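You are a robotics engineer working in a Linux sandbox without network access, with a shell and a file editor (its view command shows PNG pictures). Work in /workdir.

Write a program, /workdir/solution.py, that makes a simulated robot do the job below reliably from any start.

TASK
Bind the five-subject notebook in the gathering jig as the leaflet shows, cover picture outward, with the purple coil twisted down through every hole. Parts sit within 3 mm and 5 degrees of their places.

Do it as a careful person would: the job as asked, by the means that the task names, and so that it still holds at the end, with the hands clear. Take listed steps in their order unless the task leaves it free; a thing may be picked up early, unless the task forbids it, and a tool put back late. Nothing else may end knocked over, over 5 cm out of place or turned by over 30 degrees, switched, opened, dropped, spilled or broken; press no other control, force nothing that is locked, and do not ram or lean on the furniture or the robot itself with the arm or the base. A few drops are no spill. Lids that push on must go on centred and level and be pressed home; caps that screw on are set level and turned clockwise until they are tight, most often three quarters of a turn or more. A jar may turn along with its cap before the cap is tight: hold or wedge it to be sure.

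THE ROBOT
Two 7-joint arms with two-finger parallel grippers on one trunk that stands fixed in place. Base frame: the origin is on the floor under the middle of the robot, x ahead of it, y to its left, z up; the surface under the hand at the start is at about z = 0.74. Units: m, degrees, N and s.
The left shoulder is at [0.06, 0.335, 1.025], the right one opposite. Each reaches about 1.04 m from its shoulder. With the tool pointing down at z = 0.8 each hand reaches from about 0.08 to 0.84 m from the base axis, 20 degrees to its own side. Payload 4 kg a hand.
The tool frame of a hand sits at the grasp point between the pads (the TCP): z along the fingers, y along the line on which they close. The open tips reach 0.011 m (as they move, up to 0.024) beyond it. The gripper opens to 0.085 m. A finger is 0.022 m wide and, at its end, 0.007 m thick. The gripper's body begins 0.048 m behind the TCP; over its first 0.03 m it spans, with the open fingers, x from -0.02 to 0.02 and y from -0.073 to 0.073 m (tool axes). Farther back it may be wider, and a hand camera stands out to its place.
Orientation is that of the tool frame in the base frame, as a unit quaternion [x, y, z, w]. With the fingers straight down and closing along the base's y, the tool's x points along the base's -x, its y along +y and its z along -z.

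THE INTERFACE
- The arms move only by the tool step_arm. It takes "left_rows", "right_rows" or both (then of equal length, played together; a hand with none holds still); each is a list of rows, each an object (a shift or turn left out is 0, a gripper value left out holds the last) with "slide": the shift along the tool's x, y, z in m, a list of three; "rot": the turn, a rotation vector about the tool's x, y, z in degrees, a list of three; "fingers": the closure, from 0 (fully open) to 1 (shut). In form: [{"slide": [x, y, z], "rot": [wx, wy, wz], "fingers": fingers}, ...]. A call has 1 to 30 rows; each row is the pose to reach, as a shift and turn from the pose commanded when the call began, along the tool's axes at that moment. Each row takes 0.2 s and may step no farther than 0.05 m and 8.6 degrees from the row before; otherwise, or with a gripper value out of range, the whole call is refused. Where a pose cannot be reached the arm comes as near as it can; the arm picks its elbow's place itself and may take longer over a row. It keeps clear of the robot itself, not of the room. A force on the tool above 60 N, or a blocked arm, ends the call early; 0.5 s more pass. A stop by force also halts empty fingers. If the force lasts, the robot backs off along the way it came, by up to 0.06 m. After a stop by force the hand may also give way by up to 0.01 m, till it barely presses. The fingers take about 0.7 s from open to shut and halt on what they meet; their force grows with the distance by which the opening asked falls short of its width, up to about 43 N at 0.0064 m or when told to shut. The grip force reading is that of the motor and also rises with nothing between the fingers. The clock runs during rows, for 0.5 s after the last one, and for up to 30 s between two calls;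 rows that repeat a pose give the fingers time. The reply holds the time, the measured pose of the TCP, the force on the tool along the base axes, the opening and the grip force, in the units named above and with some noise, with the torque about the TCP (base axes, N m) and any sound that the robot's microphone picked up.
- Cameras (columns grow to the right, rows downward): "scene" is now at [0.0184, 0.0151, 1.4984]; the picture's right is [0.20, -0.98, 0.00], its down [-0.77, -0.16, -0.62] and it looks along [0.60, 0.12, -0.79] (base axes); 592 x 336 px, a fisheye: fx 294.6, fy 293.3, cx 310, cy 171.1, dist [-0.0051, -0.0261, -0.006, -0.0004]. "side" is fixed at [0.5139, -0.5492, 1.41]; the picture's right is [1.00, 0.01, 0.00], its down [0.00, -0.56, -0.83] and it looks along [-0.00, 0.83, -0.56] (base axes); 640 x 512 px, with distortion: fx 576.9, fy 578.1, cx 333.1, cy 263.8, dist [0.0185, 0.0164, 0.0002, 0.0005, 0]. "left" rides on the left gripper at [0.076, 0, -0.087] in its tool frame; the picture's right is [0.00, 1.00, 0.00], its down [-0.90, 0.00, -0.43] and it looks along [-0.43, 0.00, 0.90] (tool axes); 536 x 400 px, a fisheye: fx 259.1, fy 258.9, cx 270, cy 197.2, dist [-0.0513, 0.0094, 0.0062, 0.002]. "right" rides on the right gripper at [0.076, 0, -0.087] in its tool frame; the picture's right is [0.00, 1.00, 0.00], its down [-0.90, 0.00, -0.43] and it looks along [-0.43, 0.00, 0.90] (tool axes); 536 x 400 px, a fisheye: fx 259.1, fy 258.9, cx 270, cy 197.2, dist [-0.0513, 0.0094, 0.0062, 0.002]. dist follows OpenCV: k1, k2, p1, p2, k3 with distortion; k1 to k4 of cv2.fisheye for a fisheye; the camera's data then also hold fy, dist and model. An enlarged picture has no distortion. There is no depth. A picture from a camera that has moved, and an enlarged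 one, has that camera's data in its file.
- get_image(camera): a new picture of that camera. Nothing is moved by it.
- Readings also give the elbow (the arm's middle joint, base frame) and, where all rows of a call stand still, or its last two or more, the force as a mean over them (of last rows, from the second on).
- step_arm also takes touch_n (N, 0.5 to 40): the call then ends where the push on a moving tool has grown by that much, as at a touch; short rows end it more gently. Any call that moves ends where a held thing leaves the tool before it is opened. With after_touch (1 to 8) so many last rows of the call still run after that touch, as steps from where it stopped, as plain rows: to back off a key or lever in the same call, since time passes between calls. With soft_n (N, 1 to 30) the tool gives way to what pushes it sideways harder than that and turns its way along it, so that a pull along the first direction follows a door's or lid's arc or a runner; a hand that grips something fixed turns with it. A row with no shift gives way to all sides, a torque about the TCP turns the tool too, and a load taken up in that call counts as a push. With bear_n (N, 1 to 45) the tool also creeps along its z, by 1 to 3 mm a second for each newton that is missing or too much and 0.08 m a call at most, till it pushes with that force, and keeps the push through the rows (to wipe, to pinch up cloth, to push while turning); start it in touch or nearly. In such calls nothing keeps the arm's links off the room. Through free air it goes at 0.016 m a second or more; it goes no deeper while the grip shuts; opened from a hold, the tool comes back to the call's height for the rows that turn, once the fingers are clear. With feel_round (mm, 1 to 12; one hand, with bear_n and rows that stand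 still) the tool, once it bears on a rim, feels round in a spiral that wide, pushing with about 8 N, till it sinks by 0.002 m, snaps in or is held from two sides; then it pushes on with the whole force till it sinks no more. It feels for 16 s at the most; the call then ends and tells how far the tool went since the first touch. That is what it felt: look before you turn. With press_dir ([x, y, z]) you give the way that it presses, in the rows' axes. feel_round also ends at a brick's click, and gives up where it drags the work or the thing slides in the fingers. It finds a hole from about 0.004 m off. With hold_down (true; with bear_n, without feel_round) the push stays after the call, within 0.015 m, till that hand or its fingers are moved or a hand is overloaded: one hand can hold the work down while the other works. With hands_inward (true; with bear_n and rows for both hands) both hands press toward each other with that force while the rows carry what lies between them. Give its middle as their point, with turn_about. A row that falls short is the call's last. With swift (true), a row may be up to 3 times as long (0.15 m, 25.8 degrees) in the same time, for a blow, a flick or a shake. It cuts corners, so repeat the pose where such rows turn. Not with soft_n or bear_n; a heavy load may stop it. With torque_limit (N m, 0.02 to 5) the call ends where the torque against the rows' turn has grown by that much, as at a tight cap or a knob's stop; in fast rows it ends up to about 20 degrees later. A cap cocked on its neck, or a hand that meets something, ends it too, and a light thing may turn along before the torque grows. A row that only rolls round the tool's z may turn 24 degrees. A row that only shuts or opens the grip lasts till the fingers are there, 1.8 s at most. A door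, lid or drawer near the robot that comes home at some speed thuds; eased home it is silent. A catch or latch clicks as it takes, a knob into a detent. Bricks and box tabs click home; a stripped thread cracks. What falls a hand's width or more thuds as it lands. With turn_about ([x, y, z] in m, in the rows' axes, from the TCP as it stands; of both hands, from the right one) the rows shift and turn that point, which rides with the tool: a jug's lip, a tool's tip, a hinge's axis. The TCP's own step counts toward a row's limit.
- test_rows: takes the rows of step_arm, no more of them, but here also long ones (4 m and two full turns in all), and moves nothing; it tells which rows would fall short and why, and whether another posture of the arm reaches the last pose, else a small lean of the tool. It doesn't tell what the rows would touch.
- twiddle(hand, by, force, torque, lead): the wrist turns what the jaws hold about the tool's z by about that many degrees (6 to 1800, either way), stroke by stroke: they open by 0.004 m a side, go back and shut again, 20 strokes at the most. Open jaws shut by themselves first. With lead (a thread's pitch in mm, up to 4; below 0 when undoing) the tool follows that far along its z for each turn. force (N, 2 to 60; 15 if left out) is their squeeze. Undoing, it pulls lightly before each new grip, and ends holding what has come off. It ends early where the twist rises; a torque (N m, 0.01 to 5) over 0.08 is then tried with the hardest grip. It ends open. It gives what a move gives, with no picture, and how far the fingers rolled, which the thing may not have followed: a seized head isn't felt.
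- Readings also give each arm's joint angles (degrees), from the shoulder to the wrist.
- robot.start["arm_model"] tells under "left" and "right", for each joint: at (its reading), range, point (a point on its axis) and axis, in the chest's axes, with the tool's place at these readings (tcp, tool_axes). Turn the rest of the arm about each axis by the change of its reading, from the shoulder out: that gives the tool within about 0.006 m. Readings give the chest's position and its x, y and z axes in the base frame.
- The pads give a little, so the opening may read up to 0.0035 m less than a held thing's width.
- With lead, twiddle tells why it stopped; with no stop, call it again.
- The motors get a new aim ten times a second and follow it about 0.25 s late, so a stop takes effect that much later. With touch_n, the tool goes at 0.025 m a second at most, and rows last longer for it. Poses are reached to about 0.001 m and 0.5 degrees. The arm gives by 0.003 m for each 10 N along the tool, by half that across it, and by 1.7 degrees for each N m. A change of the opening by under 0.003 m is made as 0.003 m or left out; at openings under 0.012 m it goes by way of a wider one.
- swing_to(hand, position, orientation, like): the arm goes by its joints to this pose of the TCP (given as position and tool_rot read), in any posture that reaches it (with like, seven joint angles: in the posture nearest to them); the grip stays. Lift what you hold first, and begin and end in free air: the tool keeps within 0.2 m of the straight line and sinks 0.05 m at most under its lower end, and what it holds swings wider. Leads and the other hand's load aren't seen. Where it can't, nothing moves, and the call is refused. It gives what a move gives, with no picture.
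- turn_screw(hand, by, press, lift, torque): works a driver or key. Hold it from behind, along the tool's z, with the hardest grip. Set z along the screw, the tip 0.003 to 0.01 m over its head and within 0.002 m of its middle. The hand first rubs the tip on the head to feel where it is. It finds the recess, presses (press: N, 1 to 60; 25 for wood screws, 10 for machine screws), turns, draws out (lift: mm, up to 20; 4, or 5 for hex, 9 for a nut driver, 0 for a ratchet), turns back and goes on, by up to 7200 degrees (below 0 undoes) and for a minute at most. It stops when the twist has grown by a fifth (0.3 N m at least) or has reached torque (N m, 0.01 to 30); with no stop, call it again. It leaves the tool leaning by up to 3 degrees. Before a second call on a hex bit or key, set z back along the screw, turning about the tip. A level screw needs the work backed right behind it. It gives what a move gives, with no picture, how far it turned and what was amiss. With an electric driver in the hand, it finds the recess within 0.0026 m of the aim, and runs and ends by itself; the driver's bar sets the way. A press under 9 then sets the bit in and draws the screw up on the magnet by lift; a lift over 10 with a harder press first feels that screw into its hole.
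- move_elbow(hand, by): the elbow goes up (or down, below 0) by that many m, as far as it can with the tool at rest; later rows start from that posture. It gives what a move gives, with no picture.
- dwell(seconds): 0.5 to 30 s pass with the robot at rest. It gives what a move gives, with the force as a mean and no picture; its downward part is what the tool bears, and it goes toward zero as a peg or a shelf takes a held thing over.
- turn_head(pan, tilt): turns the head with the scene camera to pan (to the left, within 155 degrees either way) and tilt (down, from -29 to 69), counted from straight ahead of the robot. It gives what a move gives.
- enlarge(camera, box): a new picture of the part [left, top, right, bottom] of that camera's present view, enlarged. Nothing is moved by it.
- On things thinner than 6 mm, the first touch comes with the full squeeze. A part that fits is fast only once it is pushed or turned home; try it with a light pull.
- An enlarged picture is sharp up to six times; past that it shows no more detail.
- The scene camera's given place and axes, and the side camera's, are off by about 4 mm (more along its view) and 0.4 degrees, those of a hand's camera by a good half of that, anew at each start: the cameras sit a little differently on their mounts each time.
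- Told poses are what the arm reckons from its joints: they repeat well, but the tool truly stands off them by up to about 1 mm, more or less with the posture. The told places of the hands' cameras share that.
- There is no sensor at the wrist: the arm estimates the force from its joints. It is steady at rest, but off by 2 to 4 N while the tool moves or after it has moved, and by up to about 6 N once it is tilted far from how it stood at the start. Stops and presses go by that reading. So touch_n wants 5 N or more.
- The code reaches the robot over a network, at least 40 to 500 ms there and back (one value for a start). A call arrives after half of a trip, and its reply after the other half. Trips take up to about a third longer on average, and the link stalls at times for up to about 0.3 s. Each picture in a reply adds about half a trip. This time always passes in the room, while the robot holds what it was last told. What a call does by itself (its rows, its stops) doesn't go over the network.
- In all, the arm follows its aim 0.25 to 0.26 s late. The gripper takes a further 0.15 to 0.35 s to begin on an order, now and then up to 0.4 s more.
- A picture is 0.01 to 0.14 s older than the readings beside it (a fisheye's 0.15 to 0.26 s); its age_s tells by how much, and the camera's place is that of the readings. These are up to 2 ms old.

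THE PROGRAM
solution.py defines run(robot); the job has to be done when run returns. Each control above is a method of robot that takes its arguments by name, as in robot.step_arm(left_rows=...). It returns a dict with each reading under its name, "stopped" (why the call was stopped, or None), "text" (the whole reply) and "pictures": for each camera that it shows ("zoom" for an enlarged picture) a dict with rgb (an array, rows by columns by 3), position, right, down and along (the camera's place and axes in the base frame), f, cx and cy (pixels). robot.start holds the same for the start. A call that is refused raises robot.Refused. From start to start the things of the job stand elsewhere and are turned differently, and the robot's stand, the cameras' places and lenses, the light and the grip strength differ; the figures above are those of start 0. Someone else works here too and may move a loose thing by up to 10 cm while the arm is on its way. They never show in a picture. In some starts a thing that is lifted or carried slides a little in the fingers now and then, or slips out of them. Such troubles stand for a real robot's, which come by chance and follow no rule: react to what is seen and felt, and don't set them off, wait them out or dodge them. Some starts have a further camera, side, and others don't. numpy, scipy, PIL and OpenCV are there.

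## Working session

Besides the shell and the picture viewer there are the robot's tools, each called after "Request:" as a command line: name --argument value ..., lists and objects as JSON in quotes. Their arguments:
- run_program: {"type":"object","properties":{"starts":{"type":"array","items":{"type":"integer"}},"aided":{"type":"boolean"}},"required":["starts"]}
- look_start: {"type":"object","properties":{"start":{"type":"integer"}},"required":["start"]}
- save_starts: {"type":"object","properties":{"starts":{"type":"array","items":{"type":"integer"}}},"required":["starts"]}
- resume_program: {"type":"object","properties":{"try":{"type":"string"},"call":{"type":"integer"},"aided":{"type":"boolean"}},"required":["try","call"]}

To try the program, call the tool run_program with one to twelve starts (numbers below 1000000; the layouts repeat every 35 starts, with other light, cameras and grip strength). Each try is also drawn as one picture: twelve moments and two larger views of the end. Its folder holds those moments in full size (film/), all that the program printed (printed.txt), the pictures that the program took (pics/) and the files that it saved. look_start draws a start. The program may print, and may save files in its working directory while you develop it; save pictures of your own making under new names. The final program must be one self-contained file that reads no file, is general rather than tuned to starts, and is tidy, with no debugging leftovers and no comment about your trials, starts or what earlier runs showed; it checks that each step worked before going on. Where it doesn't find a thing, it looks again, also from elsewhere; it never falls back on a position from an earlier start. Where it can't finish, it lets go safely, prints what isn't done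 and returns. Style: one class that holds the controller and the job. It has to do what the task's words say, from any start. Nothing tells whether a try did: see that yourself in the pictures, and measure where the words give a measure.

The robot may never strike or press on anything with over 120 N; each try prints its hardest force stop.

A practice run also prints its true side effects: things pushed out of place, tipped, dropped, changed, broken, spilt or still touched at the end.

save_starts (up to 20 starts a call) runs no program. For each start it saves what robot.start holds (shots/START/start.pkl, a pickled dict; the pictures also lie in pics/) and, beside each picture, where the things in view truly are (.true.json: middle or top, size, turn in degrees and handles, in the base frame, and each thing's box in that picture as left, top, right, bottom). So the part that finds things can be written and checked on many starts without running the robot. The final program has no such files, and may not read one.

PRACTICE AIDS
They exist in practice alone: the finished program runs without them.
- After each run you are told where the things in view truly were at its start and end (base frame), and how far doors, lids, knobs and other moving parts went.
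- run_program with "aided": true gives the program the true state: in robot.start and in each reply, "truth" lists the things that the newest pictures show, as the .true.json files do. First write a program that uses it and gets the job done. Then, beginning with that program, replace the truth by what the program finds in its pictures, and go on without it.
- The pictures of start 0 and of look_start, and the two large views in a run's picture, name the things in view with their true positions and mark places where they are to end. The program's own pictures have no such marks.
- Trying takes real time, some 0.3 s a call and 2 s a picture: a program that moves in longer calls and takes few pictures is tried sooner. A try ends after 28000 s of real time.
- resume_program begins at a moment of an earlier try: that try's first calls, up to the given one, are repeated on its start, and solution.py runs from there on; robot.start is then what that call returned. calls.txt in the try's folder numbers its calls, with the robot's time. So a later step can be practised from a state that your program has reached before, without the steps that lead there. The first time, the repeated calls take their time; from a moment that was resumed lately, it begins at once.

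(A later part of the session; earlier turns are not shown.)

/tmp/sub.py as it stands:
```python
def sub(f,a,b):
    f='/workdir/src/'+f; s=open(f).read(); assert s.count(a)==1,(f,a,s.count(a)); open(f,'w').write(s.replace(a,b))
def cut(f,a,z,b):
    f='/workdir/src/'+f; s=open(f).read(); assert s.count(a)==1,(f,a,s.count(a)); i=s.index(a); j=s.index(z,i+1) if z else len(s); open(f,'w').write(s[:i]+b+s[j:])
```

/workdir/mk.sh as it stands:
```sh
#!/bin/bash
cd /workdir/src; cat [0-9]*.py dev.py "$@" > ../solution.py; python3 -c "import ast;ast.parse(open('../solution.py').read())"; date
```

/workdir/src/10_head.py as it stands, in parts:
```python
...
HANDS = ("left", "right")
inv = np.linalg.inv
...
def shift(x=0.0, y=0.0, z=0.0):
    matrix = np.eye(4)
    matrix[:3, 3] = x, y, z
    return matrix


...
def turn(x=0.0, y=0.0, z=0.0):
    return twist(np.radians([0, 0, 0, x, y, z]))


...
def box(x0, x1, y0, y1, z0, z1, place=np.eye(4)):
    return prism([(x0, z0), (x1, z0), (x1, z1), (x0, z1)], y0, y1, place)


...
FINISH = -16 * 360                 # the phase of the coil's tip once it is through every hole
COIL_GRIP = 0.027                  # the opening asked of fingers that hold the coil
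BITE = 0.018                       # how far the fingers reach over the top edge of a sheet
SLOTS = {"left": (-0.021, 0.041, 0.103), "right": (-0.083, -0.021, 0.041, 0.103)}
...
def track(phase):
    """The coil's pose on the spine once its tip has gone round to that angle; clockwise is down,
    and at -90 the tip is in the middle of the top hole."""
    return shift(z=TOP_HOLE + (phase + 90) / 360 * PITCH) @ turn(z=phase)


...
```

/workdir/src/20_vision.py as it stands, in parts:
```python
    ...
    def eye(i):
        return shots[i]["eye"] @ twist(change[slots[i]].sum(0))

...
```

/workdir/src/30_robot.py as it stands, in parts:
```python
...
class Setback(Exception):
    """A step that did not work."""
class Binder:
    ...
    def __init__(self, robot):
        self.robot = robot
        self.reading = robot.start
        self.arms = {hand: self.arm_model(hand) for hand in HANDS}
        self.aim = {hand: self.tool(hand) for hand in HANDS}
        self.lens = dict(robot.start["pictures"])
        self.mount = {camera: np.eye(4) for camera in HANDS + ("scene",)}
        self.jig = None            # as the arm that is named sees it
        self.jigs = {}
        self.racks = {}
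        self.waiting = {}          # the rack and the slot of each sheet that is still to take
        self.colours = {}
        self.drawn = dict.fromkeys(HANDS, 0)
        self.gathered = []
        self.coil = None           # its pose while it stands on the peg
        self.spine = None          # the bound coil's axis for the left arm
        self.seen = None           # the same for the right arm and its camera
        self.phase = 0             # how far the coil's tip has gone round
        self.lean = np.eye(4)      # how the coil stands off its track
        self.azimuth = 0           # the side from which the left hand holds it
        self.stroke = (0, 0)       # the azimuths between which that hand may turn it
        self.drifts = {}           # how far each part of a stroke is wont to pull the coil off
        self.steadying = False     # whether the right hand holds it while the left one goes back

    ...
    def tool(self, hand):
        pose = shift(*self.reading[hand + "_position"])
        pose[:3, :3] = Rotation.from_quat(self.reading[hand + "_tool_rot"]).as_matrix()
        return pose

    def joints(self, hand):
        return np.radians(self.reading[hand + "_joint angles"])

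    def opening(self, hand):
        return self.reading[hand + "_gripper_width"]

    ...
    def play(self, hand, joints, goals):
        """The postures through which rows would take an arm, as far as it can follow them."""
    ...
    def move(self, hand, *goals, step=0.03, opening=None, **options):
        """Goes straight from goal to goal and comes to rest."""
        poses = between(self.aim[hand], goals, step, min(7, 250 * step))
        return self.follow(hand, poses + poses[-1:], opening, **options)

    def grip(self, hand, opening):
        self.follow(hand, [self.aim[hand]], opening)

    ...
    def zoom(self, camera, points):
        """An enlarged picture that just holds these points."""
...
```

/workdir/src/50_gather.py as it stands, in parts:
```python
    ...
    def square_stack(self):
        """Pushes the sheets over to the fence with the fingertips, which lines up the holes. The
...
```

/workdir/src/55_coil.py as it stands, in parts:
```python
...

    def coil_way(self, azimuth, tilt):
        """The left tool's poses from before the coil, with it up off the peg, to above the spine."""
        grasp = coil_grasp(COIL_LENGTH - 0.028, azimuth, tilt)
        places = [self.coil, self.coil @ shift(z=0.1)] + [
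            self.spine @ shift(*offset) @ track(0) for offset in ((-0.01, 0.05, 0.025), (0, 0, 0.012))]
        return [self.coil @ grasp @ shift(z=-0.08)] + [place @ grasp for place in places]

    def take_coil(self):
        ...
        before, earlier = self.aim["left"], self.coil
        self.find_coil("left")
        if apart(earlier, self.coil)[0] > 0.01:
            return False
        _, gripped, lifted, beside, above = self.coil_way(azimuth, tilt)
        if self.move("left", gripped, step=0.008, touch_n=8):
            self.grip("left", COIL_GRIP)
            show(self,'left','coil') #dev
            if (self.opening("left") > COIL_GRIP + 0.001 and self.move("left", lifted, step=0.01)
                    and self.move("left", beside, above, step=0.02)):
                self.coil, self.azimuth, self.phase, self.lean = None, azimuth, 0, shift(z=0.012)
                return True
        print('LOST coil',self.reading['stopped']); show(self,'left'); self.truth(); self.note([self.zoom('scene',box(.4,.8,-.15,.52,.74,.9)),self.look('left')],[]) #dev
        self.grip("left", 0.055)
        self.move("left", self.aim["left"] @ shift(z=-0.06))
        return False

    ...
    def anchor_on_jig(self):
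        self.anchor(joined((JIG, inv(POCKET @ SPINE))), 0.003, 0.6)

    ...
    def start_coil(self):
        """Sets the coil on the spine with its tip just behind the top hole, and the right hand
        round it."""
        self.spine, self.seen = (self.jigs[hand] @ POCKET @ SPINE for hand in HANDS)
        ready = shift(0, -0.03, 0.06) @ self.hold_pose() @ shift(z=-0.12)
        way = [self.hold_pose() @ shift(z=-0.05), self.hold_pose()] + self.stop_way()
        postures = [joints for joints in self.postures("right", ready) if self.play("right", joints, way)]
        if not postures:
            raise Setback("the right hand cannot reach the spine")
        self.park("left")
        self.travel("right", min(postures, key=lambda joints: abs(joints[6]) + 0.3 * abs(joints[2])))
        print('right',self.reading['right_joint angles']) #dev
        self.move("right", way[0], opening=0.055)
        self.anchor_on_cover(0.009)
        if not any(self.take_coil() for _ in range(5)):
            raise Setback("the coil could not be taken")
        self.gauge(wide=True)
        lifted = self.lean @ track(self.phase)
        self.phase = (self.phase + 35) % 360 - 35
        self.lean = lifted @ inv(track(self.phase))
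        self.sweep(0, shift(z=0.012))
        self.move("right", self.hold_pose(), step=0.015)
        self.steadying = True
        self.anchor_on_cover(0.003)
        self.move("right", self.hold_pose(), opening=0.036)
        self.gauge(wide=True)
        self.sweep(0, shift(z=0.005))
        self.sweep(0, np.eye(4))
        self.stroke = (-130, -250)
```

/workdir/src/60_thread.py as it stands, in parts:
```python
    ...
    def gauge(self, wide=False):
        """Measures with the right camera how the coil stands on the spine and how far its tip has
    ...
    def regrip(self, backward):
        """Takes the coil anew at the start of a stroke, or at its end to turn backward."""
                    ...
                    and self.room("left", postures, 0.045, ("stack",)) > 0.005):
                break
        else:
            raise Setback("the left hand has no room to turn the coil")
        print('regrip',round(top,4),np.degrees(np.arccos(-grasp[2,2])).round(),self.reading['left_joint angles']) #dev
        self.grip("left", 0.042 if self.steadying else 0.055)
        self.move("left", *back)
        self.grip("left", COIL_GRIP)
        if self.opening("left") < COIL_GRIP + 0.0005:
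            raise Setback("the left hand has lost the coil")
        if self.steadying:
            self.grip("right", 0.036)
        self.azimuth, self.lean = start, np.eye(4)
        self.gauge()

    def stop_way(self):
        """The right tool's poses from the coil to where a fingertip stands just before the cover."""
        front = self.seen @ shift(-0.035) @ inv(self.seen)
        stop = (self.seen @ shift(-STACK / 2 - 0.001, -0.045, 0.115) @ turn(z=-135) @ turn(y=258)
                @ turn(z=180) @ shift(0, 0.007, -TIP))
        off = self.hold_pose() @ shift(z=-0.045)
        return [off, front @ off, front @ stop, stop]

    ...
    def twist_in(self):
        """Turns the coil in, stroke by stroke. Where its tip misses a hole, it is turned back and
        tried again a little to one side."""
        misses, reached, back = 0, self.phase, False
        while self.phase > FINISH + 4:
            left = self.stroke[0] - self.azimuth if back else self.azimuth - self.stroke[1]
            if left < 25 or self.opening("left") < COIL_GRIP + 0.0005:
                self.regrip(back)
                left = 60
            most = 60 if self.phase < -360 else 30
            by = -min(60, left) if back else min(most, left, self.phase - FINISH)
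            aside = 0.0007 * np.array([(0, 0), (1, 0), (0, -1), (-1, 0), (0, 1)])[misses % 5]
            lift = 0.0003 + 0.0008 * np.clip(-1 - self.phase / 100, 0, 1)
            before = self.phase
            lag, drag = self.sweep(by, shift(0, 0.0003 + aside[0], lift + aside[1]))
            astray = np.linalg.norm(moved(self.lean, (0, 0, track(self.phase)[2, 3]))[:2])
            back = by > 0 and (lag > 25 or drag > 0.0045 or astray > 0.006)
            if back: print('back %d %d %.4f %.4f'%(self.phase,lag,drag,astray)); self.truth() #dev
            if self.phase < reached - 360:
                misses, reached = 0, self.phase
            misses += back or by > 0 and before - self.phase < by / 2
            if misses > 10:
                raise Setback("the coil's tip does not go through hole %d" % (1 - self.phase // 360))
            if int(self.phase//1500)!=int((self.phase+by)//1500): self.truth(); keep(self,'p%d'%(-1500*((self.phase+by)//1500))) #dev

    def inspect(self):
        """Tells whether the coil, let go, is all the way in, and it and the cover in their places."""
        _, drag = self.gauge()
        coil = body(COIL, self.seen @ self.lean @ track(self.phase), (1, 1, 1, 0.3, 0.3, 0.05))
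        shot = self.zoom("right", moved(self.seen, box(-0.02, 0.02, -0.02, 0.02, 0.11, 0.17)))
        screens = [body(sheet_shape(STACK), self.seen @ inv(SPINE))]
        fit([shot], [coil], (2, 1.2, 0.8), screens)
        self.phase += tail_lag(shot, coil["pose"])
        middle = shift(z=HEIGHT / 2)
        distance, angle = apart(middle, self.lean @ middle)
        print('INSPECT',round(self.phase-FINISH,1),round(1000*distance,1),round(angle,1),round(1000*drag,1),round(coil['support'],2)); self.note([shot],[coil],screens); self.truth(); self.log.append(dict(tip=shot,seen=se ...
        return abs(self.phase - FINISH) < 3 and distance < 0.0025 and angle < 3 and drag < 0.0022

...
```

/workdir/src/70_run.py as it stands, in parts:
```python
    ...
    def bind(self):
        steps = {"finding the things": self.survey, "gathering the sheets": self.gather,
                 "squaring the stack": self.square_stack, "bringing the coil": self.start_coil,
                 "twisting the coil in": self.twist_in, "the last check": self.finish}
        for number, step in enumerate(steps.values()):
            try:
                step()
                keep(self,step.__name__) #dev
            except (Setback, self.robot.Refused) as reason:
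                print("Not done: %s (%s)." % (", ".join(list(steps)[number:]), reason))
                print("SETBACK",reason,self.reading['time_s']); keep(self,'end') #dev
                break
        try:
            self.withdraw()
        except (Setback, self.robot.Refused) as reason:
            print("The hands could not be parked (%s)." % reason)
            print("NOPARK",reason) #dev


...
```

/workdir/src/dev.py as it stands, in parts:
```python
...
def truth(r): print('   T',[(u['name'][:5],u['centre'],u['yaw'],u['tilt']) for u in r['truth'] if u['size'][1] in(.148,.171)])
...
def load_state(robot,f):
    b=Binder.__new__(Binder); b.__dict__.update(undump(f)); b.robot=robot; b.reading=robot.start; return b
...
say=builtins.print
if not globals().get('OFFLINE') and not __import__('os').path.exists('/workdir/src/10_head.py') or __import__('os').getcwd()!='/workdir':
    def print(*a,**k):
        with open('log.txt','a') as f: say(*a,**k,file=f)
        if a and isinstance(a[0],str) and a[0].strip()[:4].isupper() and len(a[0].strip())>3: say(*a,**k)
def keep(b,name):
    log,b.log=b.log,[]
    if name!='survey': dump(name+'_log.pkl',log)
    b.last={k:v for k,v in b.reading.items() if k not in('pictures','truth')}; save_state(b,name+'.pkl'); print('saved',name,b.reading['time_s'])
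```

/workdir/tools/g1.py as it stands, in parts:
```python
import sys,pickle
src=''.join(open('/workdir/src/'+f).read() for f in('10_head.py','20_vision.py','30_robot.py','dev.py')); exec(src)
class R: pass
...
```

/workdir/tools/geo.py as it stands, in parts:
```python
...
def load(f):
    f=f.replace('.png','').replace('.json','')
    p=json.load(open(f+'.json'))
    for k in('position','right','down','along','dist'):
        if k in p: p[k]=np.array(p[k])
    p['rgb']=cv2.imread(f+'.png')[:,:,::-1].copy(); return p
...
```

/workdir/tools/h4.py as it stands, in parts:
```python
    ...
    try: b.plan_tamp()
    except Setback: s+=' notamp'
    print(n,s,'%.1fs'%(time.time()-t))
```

```bash
cd /workdir && python3 - <<'EOF'
exec(open('/tmp/sub.py').read())
cut('60_thread.py','        return abs(self.phase - FINISH) < 3',None,'''        return abs(self.phase - FINISH) < 3.2 and distance < 0.0024 and angle < 3, drag < 0.0024

    def finish(self):
        """Rocks the coil toward the fence, which draws the board and the cover into line, turns it
        home, lets go of it and checks the book; what is amiss is set right."""
        before = self.stop_way()[2]
        self.move("right", before, shift(z=0.04) @ before, step=0.01)
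        self.anchor_on_jig()
        self.gauge()
        in_line = False
        for _ in range(10):
            if not in_line:
                for x in (0.0015, -0.0015, 0):
                    self.sweep(0, shift(x, -0.0005))
            self.sweep(np.clip(self.phase - FINISH, -60, 60), shift(0.0003, 0.0003))
            self.grip("left", 0.055)
            held, above, aside = (self.spine @ shift(x, 0, z) @ inv(self.spine) @ self.aim["left"]
                                  for x, z in ((0, 0), (0, 0.04), (-0.02, 0.055)))
            self.move("left", above, aside, step=0.01)
            home, in_line = self.inspect()
            if home and in_line:
                return
            self.move("left", above, held, step=0.01)
            if -315 < self.azimuth - (self.phase - FINISH) < -225:
                self.grip("left", COIL_GRIP)
                self.gauge()
            else:
                self.regrip(self.phase < FINISH)
        raise Setback("the coil and the cover do not sit quite in their places")

    def put_back_coil(self):
        """Turns the coil out of the first holes again and sets it back on its peg. Tells whether
        it did; a coil that is farther in is safe where it is."""
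        if self.coil is not None or self.phase < -900 or not self.holds_coil():
            return False
        for _ in range(25):
            if self.phase < -20:
                if self.stroke[0] - self.azimuth < 25:
                    self.regrip(True)
                self.sweep(max(-60, self.azimuth - self.stroke[0], self.phase), shift(0, 0.0003, 0.0003))
        self.move("right", self.aim["right"] @ shift(z=-0.05), step=0.015, opening=0.055)
        self.steadying = False
        grasp = inv(self.spine @ self.lean @ track(self.phase)) @ self.aim["left"]
        off = [self.spine @ shift(*offset) @ track(self.phase) @ grasp for offset in LIFTS[::-1]]
        for yaw in (0, 30, -30, 60, -60):
            above, down = (self.stood @ shift(z=z) @ turn(z=yaw) @ grasp for z in (0.1, 0.003))
            if self.play("left", self.joints("left"), off + [above, down]):
                self.move("left", *off, above, step=0.015)
                self.move("left", down, step=0.005, touch_n=5)
                self.grip("left", 0.055)
                self.move("left", self.aim["left"] @ shift(z=-0.08))
                self.coil = self.stood
                return True
        return False

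    def thread(self):
        """Squares the stack and twists the coil in; after a bad start, it begins both anew."""
        for last in (False, False, True):
            self.square_stack()
            keep(self,'square_stack') #dev
            try:
                self.start_coil()
                keep(self,'start_coil') #dev
                return self.twist_in()
            except Setback as reason:
                print('AGAIN coil',reason,self.reading['time_s']) #dev
                if not self.put_back_coil() or last:
                    raise
''')
sub('60_thread.py','''            except Setback as reason:
                print('AGAIN coil',reason,self.reading['time_s']) #dev
''','''            except Setback:
                print('AGAIN coil',__import__('sys').exc_info()[1],self.reading['time_s']) #dev
''')
sub('60_thread.py','''        if self.opening("left") < COIL_GRIP + 0.0005:
            raise''','''        if not self.holds_coil():
            raise''')
sub('60_thread.py','if left < 25 or self.opening("left") < COIL_GRIP + 0.0005:','if left < 25 or not self.holds_coil():')
sub('55_coil.py','''    def coil_way(self''','''    def holds_coil(self):
        return COIL_GRIP + 0.0005 < self.opening("left") < COIL_GRIP + 0.006

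    def coil_way(self''')
sub('55_coil.py','''            if (self.opening("left") > COIL_GRIP + 0.001 and self.move("left", lifted, step=0.01)
                    and self.move("left", beside, above, step=0.02)):
                self.coil, self.azimuth, self.phase, self.lean = None, azimuth, 0, shift(z=0.012)
''','''            if (self.holds_coil() and self.move("left", lifted, step=0.01)
                    and self.move("left", beside, above, step=0.02)):
                self.stood, self.coil = self.coil, None
                self.azimuth, self.phase, self.lean = azimuth, 0, shift(*LIFTS[-1])
''')
sub('55_coil.py','''        places = [self.coil, self.coil @ shift(z=0.1)] + [
            self.spine @ shift(*offset) @ track(0) for offset in ((-0.01, 0.05, 0.025), (0, 0, 0.012))]
''','''        places = [self.coil, self.coil @ shift(z=0.1)]
        places += [self.spine @ shift(*offset) @ track(0) for offset in LIFTS]
''')
sub('55_coil.py','''        self.sweep(0, np.eye(4))
        self.stroke = (-130, -250)''','''        self.sweep(0, np.eye(4))''')
sub('55_coil.py','''        self.spine, self.seen = (self.jigs''','''        self.stroke, self.drifts = (-130, -250), {}
        self.spine, self.seen = (self.jigs''')
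sub('10_head.py','BITE = 0.018','LIFTS = ((-0.01, 0.05, 0.025), (0, 0, 0.012))        # the way of the coil to the top of the spine\nBITE = 0.018')
sub('30_robot.py','''        self.spine = None ''','''        self.stood = None          # the same, once it has been taken
        self.spine = None ''')
cut('70_run.py','        steps = {"finding','        for number','''        steps = {"finding the things": self.survey, "gathering the sheets": self.gather,
                 "twisting the coil in": self.thread, "the last check": self.finish}
''')
EOF
cat > src/z2.py <<'EOF'

def run(robot):
    b=load_state(robot,'/workdir/runs/036_start85/square_stack.pkl'); b.aim={h:b.tool(h) for h in HANDS}; b.stood=None
    real=b.sweep; state={'n':0}; sq=b.square_stack
    def sweep(by,aim):
        if by>0 and b.phase<-400 and not state['n']:
            state['n']=1; raise Setback('forced')
        if state['n'] and b.phase<-800: raise SystemError('enough')
        return real(by,aim)
    def square():
        if state['n']: b.truth(); b.note([b.zoom('scene',box(.4,.8,-.15,.52,.74,.9))],[]); sq()
    b.sweep=sweep; b.square_stack=square
    try: b.thread()
    except SystemError: b.truth()
EOF
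./mk.sh z2.py; grep -E "saved square" runs/036_start85/log.txt; python3 - <<'EOF'
import pickle
t=pickle.load(open('/workdir/runs/036_start85/square_stack.pkl','rb'))['last']['time_s']
print(t,[l for l in open('/workdir/runs/036_start85/calls.txt') if abs(float(l.split()[1])-t)<6])
EOF
```

```text
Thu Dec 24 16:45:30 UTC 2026
saved square_stack 402.4
402.4 ['206 400.7 s swing_to\n', '207 402.4 s step_arm\n', '208 402.6 s enlarge\n']
```

```bash
cd /workdir && cat z2.py && cat mk.sh && wc -l src/*.py solution.py
```

```text
cat: z2.py: No such file or directory
```

```bash
cd /workdir && cat src/60_thread.py src/70_run.py src/dev.py
```

```text
    # ------------------------------------------------------------ twisting the coil in

    def gauge(self, wide=False):
        """Measures with the right camera how the coil stands on the spine and how far its tip has
        come. Returns by how much the tip lags and how far the cover has been dragged along."""
        if self.steadying:
            shot = self.look("right")
        else:
            tip = track(self.phase)[2, 3]
            shot = self.zoom("right", moved(self.seen, box(-0.015, 0.015, -0.04, 0.015,
                                                           min(0.09, tip - 0.01), max(0.15, tip + 0.08))))
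        shot["give"] = SHOT_GIVE / 10
        screens = [self.stack_body(), self.jig_body()]
        cover = best_fit([shot], [
            body(SHEETS["cover"], self.seen @ COVER_PLACE @ shift(x, y), (1, 2, 1, 0.5, 0.5, 0.5))
            for x, y in ((0, 0), (-0.001, 0.002), (-0.001, 0.004))], screens)[0]
        screens.append(cover)
        expected = self.seen @ self.lean @ track(self.phase)
        coil = body(COIL, expected, (2, 2, 2, 1.5, 1.5, 0.05))
        fit([shot], [coil], (3, 3, 2, 1.2, 0.8, 0.6), screens)
        if wide or coil["support"] < 0.4:
            guesses = [body(COIL, expected @ shift(*offset), (3, 3, 3, 2, 2, 0.05)) for offset in
                       itertools.product((-0.005, 0, 0.005), (-0.005, 0, 0.005), (-0.003, 0, 0.003))]
            coil = best_fit([shot], guesses + [coil], screens)[0]
        self.log.append(dict(gauge=dict(shot,tones=0,rgb=0,jpg=cv2.imencode('.jpg',shot['rgb'],[1,93])[1]),seen=self.seen,expected=expected,pose=coil['pose'],phase=self.phase,azimuth=self.azimuth,steadying=self.steadying)) #dev
        if wide: self.note([shot],[coil,cover],screens) #dev
        if coil["support"] < 0.2:
            raise Setback("the coil is not seen on the spine")
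        self.lean = inv(self.seen) @ coil["pose"] @ inv(track(self.phase))
        lag = tip_lag(shot, coil["pose"], screens) if coil["support"] > 0.55 else 0
        self.phase += lag
        corner = (0, HOLE_Y, max(0.07, track(self.phase)[2, 3]))
        drag = moved(inv(self.seen @ COVER_PLACE) @ cover["pose"], corner) - corner
        M=shift(z=(max(0,track(self.phase)[2,3])+TOP_HOLE)/2); print(' %5d az %d coil'%(self.phase,self.azimuth),mm(inv(M)@self.lean@M)[:5].round(1),'%.2f'%coil['support'],'cover',(drag*1000).round(1),'%.2f'%cover['support'],'lag %d'%lag,'F',self.reading['left_contact_force'],'w',self.opening('left'),'t',self.reading['time_s']) #dev
        return lag, (drag[1] - drag[0]) / np.sqrt(2)

    def sweep(self, by, aim):
        """The left hand sets the coil off its track by aim, turns it clockwise by that much and
        has it gauged."""
        grasp = inv(self.spine @ self.lean @ track(self.phase)) @ self.aim["left"]
        part = round(self.azimuth / 20), round(by / 20), self.steadying
        drift = self.drifts.get(part, np.zeros(6))
        error = untwist(inv(aim) @ self.lean)
        shares = np.r_[0, np.linspace(0, 1, int(abs(by) / 7) + 2), 1]
        poses = [self.spine @ aim @ twist(error * (i == 0) / 2 - drift * share)
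                 @ track(self.phase - by * share) @ grasp for i, share in enumerate(shares)]
        if not self.follow("left", poses):
            print('stopped sweep',self.reading['stopped']) #dev
            by -= np.sign(by) * min(abs(by), apart(self.aim["left"], poses[-1])[1])
        self.phase, self.azimuth, self.lean = self.phase - by, self.azimuth - by, aim
        lag, drag = self.gauge()
        if by > 30 and abs(lag) < 10:
            drift = drift + 0.4 * untwist(inv(aim) @ self.lean)
            middle = np.linalg.norm(moved(twist(drift), (0, 0, 0.12)) - (0, 0, 0.12))
            self.drifts[part] = drift / max(1, middle / 0.003, np.linalg.norm(drift[3:]) / 0.025)
        return lag, drag

    def regrip(self, backward):
        """Takes the coil anew at the start of a stroke, or at its end to turn backward."""
        top = track(self.phase)[2, 3] + COIL_LENGTH
        if self.steadying and top < 0.245:
            self.stop_cover()
        if self.steadying:
            self.grip("right", COIL_GRIP)
        if top > 0.172:
            self.stroke = (-130, -250)
            grasps = [coil_grasp(max(top - 0.028, 0.177), 0, tilt) for tilt in (15, 30, 40)]
        else:
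            self.stroke = (-240, -300)
            grasps = [shift(0.006) @ coil_grasp(top - 0.016, 0, 0)]
        start, end = self.stroke[::-1] if backward else self.stroke
        for grasp in grasps:
            back, forth = [[self.spine @ turn(z=azimuth) @ grasp for azimuth in
                            np.linspace(a, b, int(abs(a - b) / 8) + 2)]
                           for a, b in ((self.azimuth, start), (start, end))]
            postures = self.play("left", self.joints("left"), back + forth)
            if (postures and min(joints[3] for joints in postures) > 0.4
                    and self.room("left", postures, 0.045, ("stack",)) > 0.005):
                break
        else:
            raise Setback("the left hand has no room to turn the coil")
        print('regrip',round(top,4),np.degrees(np.arccos(-grasp[2,2])).round(),self.reading['left_joint angles']) #dev
        self.grip("left", 0.042 if self.steadying else 0.055)
        self.move("left", *back)
        self.grip("left", COIL_GRIP)
        if not self.holds_coil():
            raise Setback("the left hand has lost the coil")
        if self.steadying:
            self.grip("right", 0.036)
        self.azimuth, self.lean = start, np.eye(4)
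        self.gauge()

    def stop_way(self):
        """The right tool's poses from the coil to where a fingertip stands just before the cover."""
        front = self.seen @ shift(-0.035) @ inv(self.seen)
        stop = (self.seen @ shift(-STACK / 2 - 0.001, -0.045, 0.115) @ turn(z=-135) @ turn(y=258)
                @ turn(z=180) @ shift(0, 0.007, -TIP))
        off = self.hold_pose() @ shift(z=-0.045)
        return [off, front @ off, front @ stop, stop]

    def stop_cover(self):
        """The right hand leaves the coil to the holes and keeps the tip from pushing the cover off."""
        off, front, before, stop = self.stop_way()
        self.move("right", off, front, step=0.015)
        self.move("right", before, opening=0)
        self.move("right", stop, step=0.008)
        self.steadying = False
        self.anchor_on_jig()

    def twist_in(self):
        """Turns the coil in, stroke by stroke. Where its tip misses a hole, it is turned back and
        tried again a little to one side."""
        misses, reached, back = 0, self.phase, False
        while self.phase > FINISH + 4:
            left = self.stroke[0] - self.azimuth if back else self.azimuth - self.stroke[1]
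            if left < 25 or not self.holds_coil():
                self.regrip(back)
                left = 60
            most = 60 if self.phase < -360 else 30
            by = -min(60, left) if back else min(most, left, self.phase - FINISH)
            aside = 0.0007 * np.array([(0, 0), (1, 0), (0, -1), (-1, 0), (0, 1)])[misses % 5]
            lift = 0.0003 + 0.0008 * np.clip(-1 - self.phase / 100, 0, 1)
            before = self.phase
            lag, drag = self.sweep(by, shift(0, 0.0003 + aside[0], lift + aside[1]))
            astray = np.linalg.norm(moved(self.lean, (0, 0, track(self.phase)[2, 3]))[:2])
            back = by > 0 and (lag > 25 or drag > 0.0045 or astray > 0.006)
            if back: print('back %d %d %.4f %.4f'%(self.phase,lag,drag,astray)); self.truth() #dev
            if self.phase < reached - 360:
                misses, reached = 0, self.phase
            misses += back or by > 0 and before - self.phase < by / 2
            if misses > 10:
                raise Setback("the coil's tip does not go through hole %d" % (1 - self.phase // 360))
            if int(self.phase//1500)!=int((self.phase+by)//1500): self.truth(); keep(self,'p%d'%(-1500*((self.phase+by)//1500))) #dev

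    def inspect(self):
        """Tells whether the coil, let go, is all the way in, and it and the cover in their places."""
        _, drag = self.gauge()
        coil = body(COIL, self.seen @ self.lean @ track(self.phase), (1, 1, 1, 0.3, 0.3, 0.05))
        shot = self.zoom("right", moved(self.seen, box(-0.02, 0.02, -0.02, 0.02, 0.11, 0.17)))
        screens = [body(sheet_shape(STACK), self.seen @ inv(SPINE))]
        fit([shot], [coil], (2, 1.2, 0.8), screens)
        self.phase += tail_lag(shot, coil["pose"])
        middle = shift(z=HEIGHT / 2)
        distance, angle = apart(middle, self.lean @ middle)
        print('INSPECT',round(self.phase-FINISH,1),round(1000*distance,1),round(angle,1),round(1000*drag,1),round(coil['support'],2)); self.note([shot],[coil],screens); self.truth(); self.log.append(dict(tip=shot,seen=self.seen,pose=coil['pose'])) #dev
        return abs(self.phase - FINISH) < 3.2 and distance < 0.0024 and angle < 3, drag < 0.0024

    def finish(self):
        """Rocks the coil toward the fence, which draws the board and the cover into line, turns it
        home, lets go of it and checks the book; what is amiss is set right."""
        before = self.stop_way()[2]
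        self.move("right", before, shift(z=0.04) @ before, step=0.01)
        self.anchor_on_jig()
        self.gauge()
        in_line = False
        for _ in range(10):
            if not in_line:
                for x in (0.0015, -0.0015, 0):
                    self.sweep(0, shift(x, -0.0005))
            self.sweep(np.clip(self.phase - FINISH, -60, 60), shift(0.0003, 0.0003))
            self.grip("left", 0.055)
            held, above, aside = (self.spine @ shift(x, 0, z) @ inv(self.spine) @ self.aim["left"]
                                  for x, z in ((0, 0), (0, 0.04), (-0.02, 0.055)))
            self.move("left", above, aside, step=0.01)
            home, in_line = self.inspect()
            if home and in_line:
                return
            self.move("left", above, held, step=0.01)
            if -315 < self.azimuth - (self.phase - FINISH) < -225:
                self.grip("left", COIL_GRIP)
                self.gauge()
            else:
                self.regrip(self.phase < FINISH)
        raise Setback("the coil and the cover do not sit quite in their places")

    def put_back_coil(self):
        """Turns the coil out of the first holes again and sets it back on its peg. Tells whether
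        it did; a coil that is farther in is safe where it is."""
        if self.coil is not None or self.phase < -900 or not self.holds_coil():
            return False
        for _ in range(25):
            if self.phase < -20:
                if self.stroke[0] - self.azimuth < 25:
                    self.regrip(True)
                self.sweep(max(-60, self.azimuth - self.stroke[0], self.phase), shift(0, 0.0003, 0.0003))
        self.move("right", self.aim["right"] @ shift(z=-0.05), step=0.015, opening=0.055)
        self.steadying = False
        grasp = inv(self.spine @ self.lean @ track(self.phase)) @ self.aim["left"]
        off = [self.spine @ shift(*offset) @ track(self.phase) @ grasp for offset in LIFTS[::-1]]
        for yaw in (0, 30, -30, 60, -60):
            above, down = (self.stood @ shift(z=z) @ turn(z=yaw) @ grasp for z in (0.1, 0.003))
            if self.play("left", self.joints("left"), off + [above, down]):
                self.move("left", *off, above, step=0.015)
                self.move("left", down, step=0.005, touch_n=5)
                self.grip("left", 0.055)
                self.move("left", self.aim["left"] @ shift(z=-0.08))
                self.coil = self.stood
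                return True
        return False

    def thread(self):
        """Squares the stack and twists the coil in; after a bad start, it begins both anew."""
        for last in (False, False, True):
            self.square_stack()
            keep(self,'square_stack') #dev
            try:
                self.start_coil()
                keep(self,'start_coil') #dev
                return self.twist_in()
            except Setback:
                print('AGAIN coil',__import__('sys').exc_info()[1],self.reading['time_s']) #dev
                if not self.put_back_coil() or last:
                    raise

    # ------------------------------------------------------------ the job

    def withdraw(self):
        """Lets go and takes the hands clear."""
        for hand in HANDS:
            if self.opening(hand) > 0.001:
                self.grip(hand, max(0.042, self.opening(hand)))
            if self.tool(hand)[2, 3] < 1:
                self.move(hand, self.aim[hand] @ shift(z=-0.06), step=0.015, touch_n=10)
        for hand in HANDS:
            self.park(hand)

    def bind(self):
        steps = {"finding the things": self.survey, "gathering the sheets": self.gather,
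                 "twisting the coil in": self.thread, "the last check": self.finish}
        for number, step in enumerate(steps.values()):
            try:
                step()
                keep(self,step.__name__) #dev
            except (Setback, self.robot.Refused) as reason:
                print("Not done: %s (%s)." % (", ".join(list(steps)[number:]), reason))
                print("SETBACK",reason,self.reading['time_s']); keep(self,'end') #dev
                break
        try:
            self.withdraw()
        except (Setback, self.robot.Refused) as reason:
            print("The hands could not be parked (%s)." % reason)
            print("NOPARK",reason) #dev


def run(robot):
    Binder(robot).bind()
    say(([l for l in open('log.txt') if l.startswith('   T')] or [''])[-1].strip()) #dev


import pickle
np.set_printoptions(precision=4, suppress=True, linewidth=170)
def show(b, h, tag=''):
    l=b.reading; print(tag,h[0],l['time_s'],l[h+'_position'],'F',l[h+'_contact_force'],'T',l[h+'_ft_torque'],'w',l[h+'_gripper_width'],'j7',l[h+'_joint angles'][6],l['stopped'] or '')
def mm(M): v=untwist(M); return np.round(np.r_[v[:3]*1000,np.degrees(v[3:])],2)
def overlay(shots, things, name=None, screens=(), scale=1.3):
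    ims=[]
    for s in shots:
        im=cv2.resize(np.ascontiguousarray(s['rgb'][:,:,::-1]),None,fx=scale,fy=scale,interpolation=cv2.INTER_CUBIC); im=(255*(im/255.)**.75).astype(np.uint8)
        for t,c in zip(things,[(0,0,255),(0,255,0),(0,255,255),(255,0,255),(255,255,0)]*3):
            for u,v in (in_view(s,s['eye'],t,list(things)+list(screens))[1]+.5)*scale-.5: cv2.circle(im,(int(u+.5),int(v+.5)),1,c,-1)
        ims.append(im)
    H=max(i.shape[0] for i in ims); M=np.concatenate([np.pad(i,((0,H-i.shape[0]),(0,0),(0,0))) for i in ims],1)
    if name: cv2.imwrite(name,M)
    return M
def dump(name,obj):
    def strip(o):
        if isinstance(o,dict): return {k:strip(v) for k,v in o.items() if k!='tones'}
        if isinstance(o,(list,tuple)): return [strip(v) for v in o]
        return o
    pickle.dump(strip(obj),open(name,'wb'))
def undump(name):
    def fill(o):
        if isinstance(o,dict):
            o={k:fill(v) for k,v in o.items()}
            if 'jpg' in o: o['rgb']=cv2.imdecode(o.pop('jpg'),1)
            if 'rgb' in o: o['tones']=tones(o['rgb'])
        elif isinstance(o,list): o=[fill(v) for v in o]
        return o
    return fill(pickle.load(open(name,'rb')))
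def resumed(robot,start):
    st=pickle.load(open(f'/workdir/shots/{start}/start.pkl','rb')); s=dict(robot.start); s['arm_model']=st['arm_model']; s['pictures']=st['pictures']
    class R:
        Refused=robot.Refused
        def __getattr__(_,k): return getattr(robot,k)
    r=R(); r.start=s; return Binder(r)
def truth(r): print('   T',[(u['name'][:5],u['centre'],u['yaw'],u['tilt']) for u in r['truth'] if u['size'][1] in(.148,.171)])
def tr(r): print('   T',' '.join('(%d %d %d|%d %d)'%(u['centre'][0]*1000+.5-550,u['centre'][1]*1000+.5-189,u['centre'][2]*1000+.5-843,u['yaw']+90,u['tilt']) for u in r['truth'] if u['size'][1] in(.148,.171)))
def sheet_of(ims,name,cols=4):
    ims=[cv2.resize(i,(500,500)) for i in ims]; ims+=[0*ims[0]]*(-len(ims)%cols)
    cv2.imwrite(name,np.concatenate([np.concatenate(ims[k:k+cols],1) for k in range(0,len(ims),cols)],0)[:,:,::-1])
def load_shot(b,f):
    import json; d=json.load(open(f[:-4]+'.json')); d['rgb']=np.ascontiguousarray(cv2.imread(f)[:,:,::-1]); cam=f.split('_')[-1][:-4]
    return b.shot(cam if cam!='zoom' else d.get('camera',b.zcam),d)

Binder.log=[]; Binder.count=0
def _note(self,shots,things,screens=()):
    self.count+=1; cv2.imwrite('n%03d.jpg'%self.count,overlay(shots,things,screens=screens,scale=1)); print('   [n%03d t%.0f]'%(self.count,self.reading['time_s']))
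def _truth(self):
    T=self.robot.get_image(camera='scene').get('truth')
    if not T: return
    J=shift(round((self.jig[0,3]-.008)/.05)*.05+.008,round((self.jig[1,3]+.008)/.05)*.05-.008,.74)@POCKET; out=[]
    for u in T:
        if u['size'][1] in(.148,.171):
            p=moved(inv(J),u['centre'])*1000-(0,0,74)
            if abs(p[1])<100 or u['tilt'] not in (80,92): out.append('%s(%.1f %.1f %.1f|%d %d)'%(u['name'][0],*p,u['yaw']+90,u['tilt']))
    print('   T',' '.join(out))
Binder.note=_note; Binder.truth=_truth
STATE='aim lens mount jig jigs racks waiting colours gathered coil'.split()
def save_state(b,name='state.pkl'): dump(name,{k:v for k,v in b.__dict__.items() if k not in('robot','reading')})
def load_state(robot,f):
    b=Binder.__new__(Binder); b.__dict__.update(undump(f)); b.robot=robot; b.reading=robot.start; return b
import builtins
say=builtins.print
if not globals().get('OFFLINE') and not __import__('os').path.exists('/workdir/src/10_head.py') or __import__('os').getcwd()!='/workdir':
    def print(*a,**k):
        with open('log.txt','a') as f: say(*a,**k,file=f)
        if a and isinstance(a[0],str) and a[0].strip()[:4].isupper() and len(a[0].strip())>3: say(*a,**k)
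def keep(b,name):
    log,b.log=b.log,[]
    if name!='survey': dump(name+'_log.pkl',log)
    b.last={k:v for k,v in b.reading.items() if k not in('pictures','truth')}; save_state(b,name+'.pkl'); print('saved',name,b.reading['time_s'])
```

```bash
cd /workdir && cat mk.sh; ls; tail -30 solution.py; wc -l src/*.py solution.py
```

```text
#!/bin/bash
cd /workdir/src; cat [0-9]*.py dev.py "$@" > ../solution.py; python3 -c "import ast;ast.parse(open('../solution.py').read())"; date
mk.sh
pics
runs
shots
solution.py
src
start0
tools
v
    print('   T',' '.join(out))
Binder.note=_note; Binder.truth=_truth
STATE='aim lens mount jig jigs racks waiting colours gathered coil'.split()
def save_state(b,name='state.pkl'): dump(name,{k:v for k,v in b.__dict__.items() if k not in('robot','reading')})
def load_state(robot,f):
    b=Binder.__new__(Binder); b.__dict__.update(undump(f)); b.robot=robot; b.reading=robot.start; return b
import builtins
say=builtins.print
if not globals().get('OFFLINE') and not __import__('os').path.exists('/workdir/src/10_head.py') or __import__('os').getcwd()!='/workdir':
    def print(*a,**k):
        with open('log.txt','a') as f: say(*a,**k,file=f)
        if a and isinstance(a[0],str) and a[0].strip()[:4].isupper() and len(a[0].strip())>3: say(*a,**k)
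def keep(b,name):
    log,b.log=b.log,[]
    if name!='survey': dump(name+'_log.pkl',log)
    b.last={k:v for k,v in b.reading.items() if k not in('pictures','truth')}; save_state(b,name+'.pkl'); print('saved',name,b.reading['time_s'])

def run(robot):
    b=load_state(robot,'/workdir/runs/036_start85/square_stack.pkl'); b.aim={h:b.tool(h) for h in HANDS}; b.stood=None
    real=b.sweep; state={'n':0}; sq=b.square_stack
    def sweep(by,aim):
        if by>0 and b.phase<-400 and not state['n']:
            state['n']=1; raise Setback('forced')
        if state['n'] and b.phase<-800: raise SystemError('enough')
        return real(by,aim)
    def square():
        if state['n']: b.truth(); b.note([b.zoom('scene',box(.4,.8,-.15,.52,.74,.9))],[]); sq()
    b.sweep=sweep; b.square_stack=square
    try: b.thread()
    except SystemError: b.truth()
   237 src/10_head.py
   232 src/20_vision.py
   332 src/30_robot.py
   151 src/40_survey.py
   250 src/50_gather.py
   125 src/55_coil.py
   214 src/60_thread.py
    34 src/70_run.py
    74 src/dev.py
    18 src/x1.py
    18 src/x10.py
    38 src/x11.py
    13 src/x12.py
    26 src/x2.py
    28 src/x3.py
    12 src/x4.py
    26 src/x5.py
    10 src/x6.py
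    24 src/x7.py
    12 src/x8.py
    22 src/x9.py
     9 src/y1.py
    15 src/y2.py
    10 src/y3.py
    23 src/y4.py
    23 src/y5.py
     6 src/z1.py
    14 src/z2.py
  1663 solution.py
  3659 total
```

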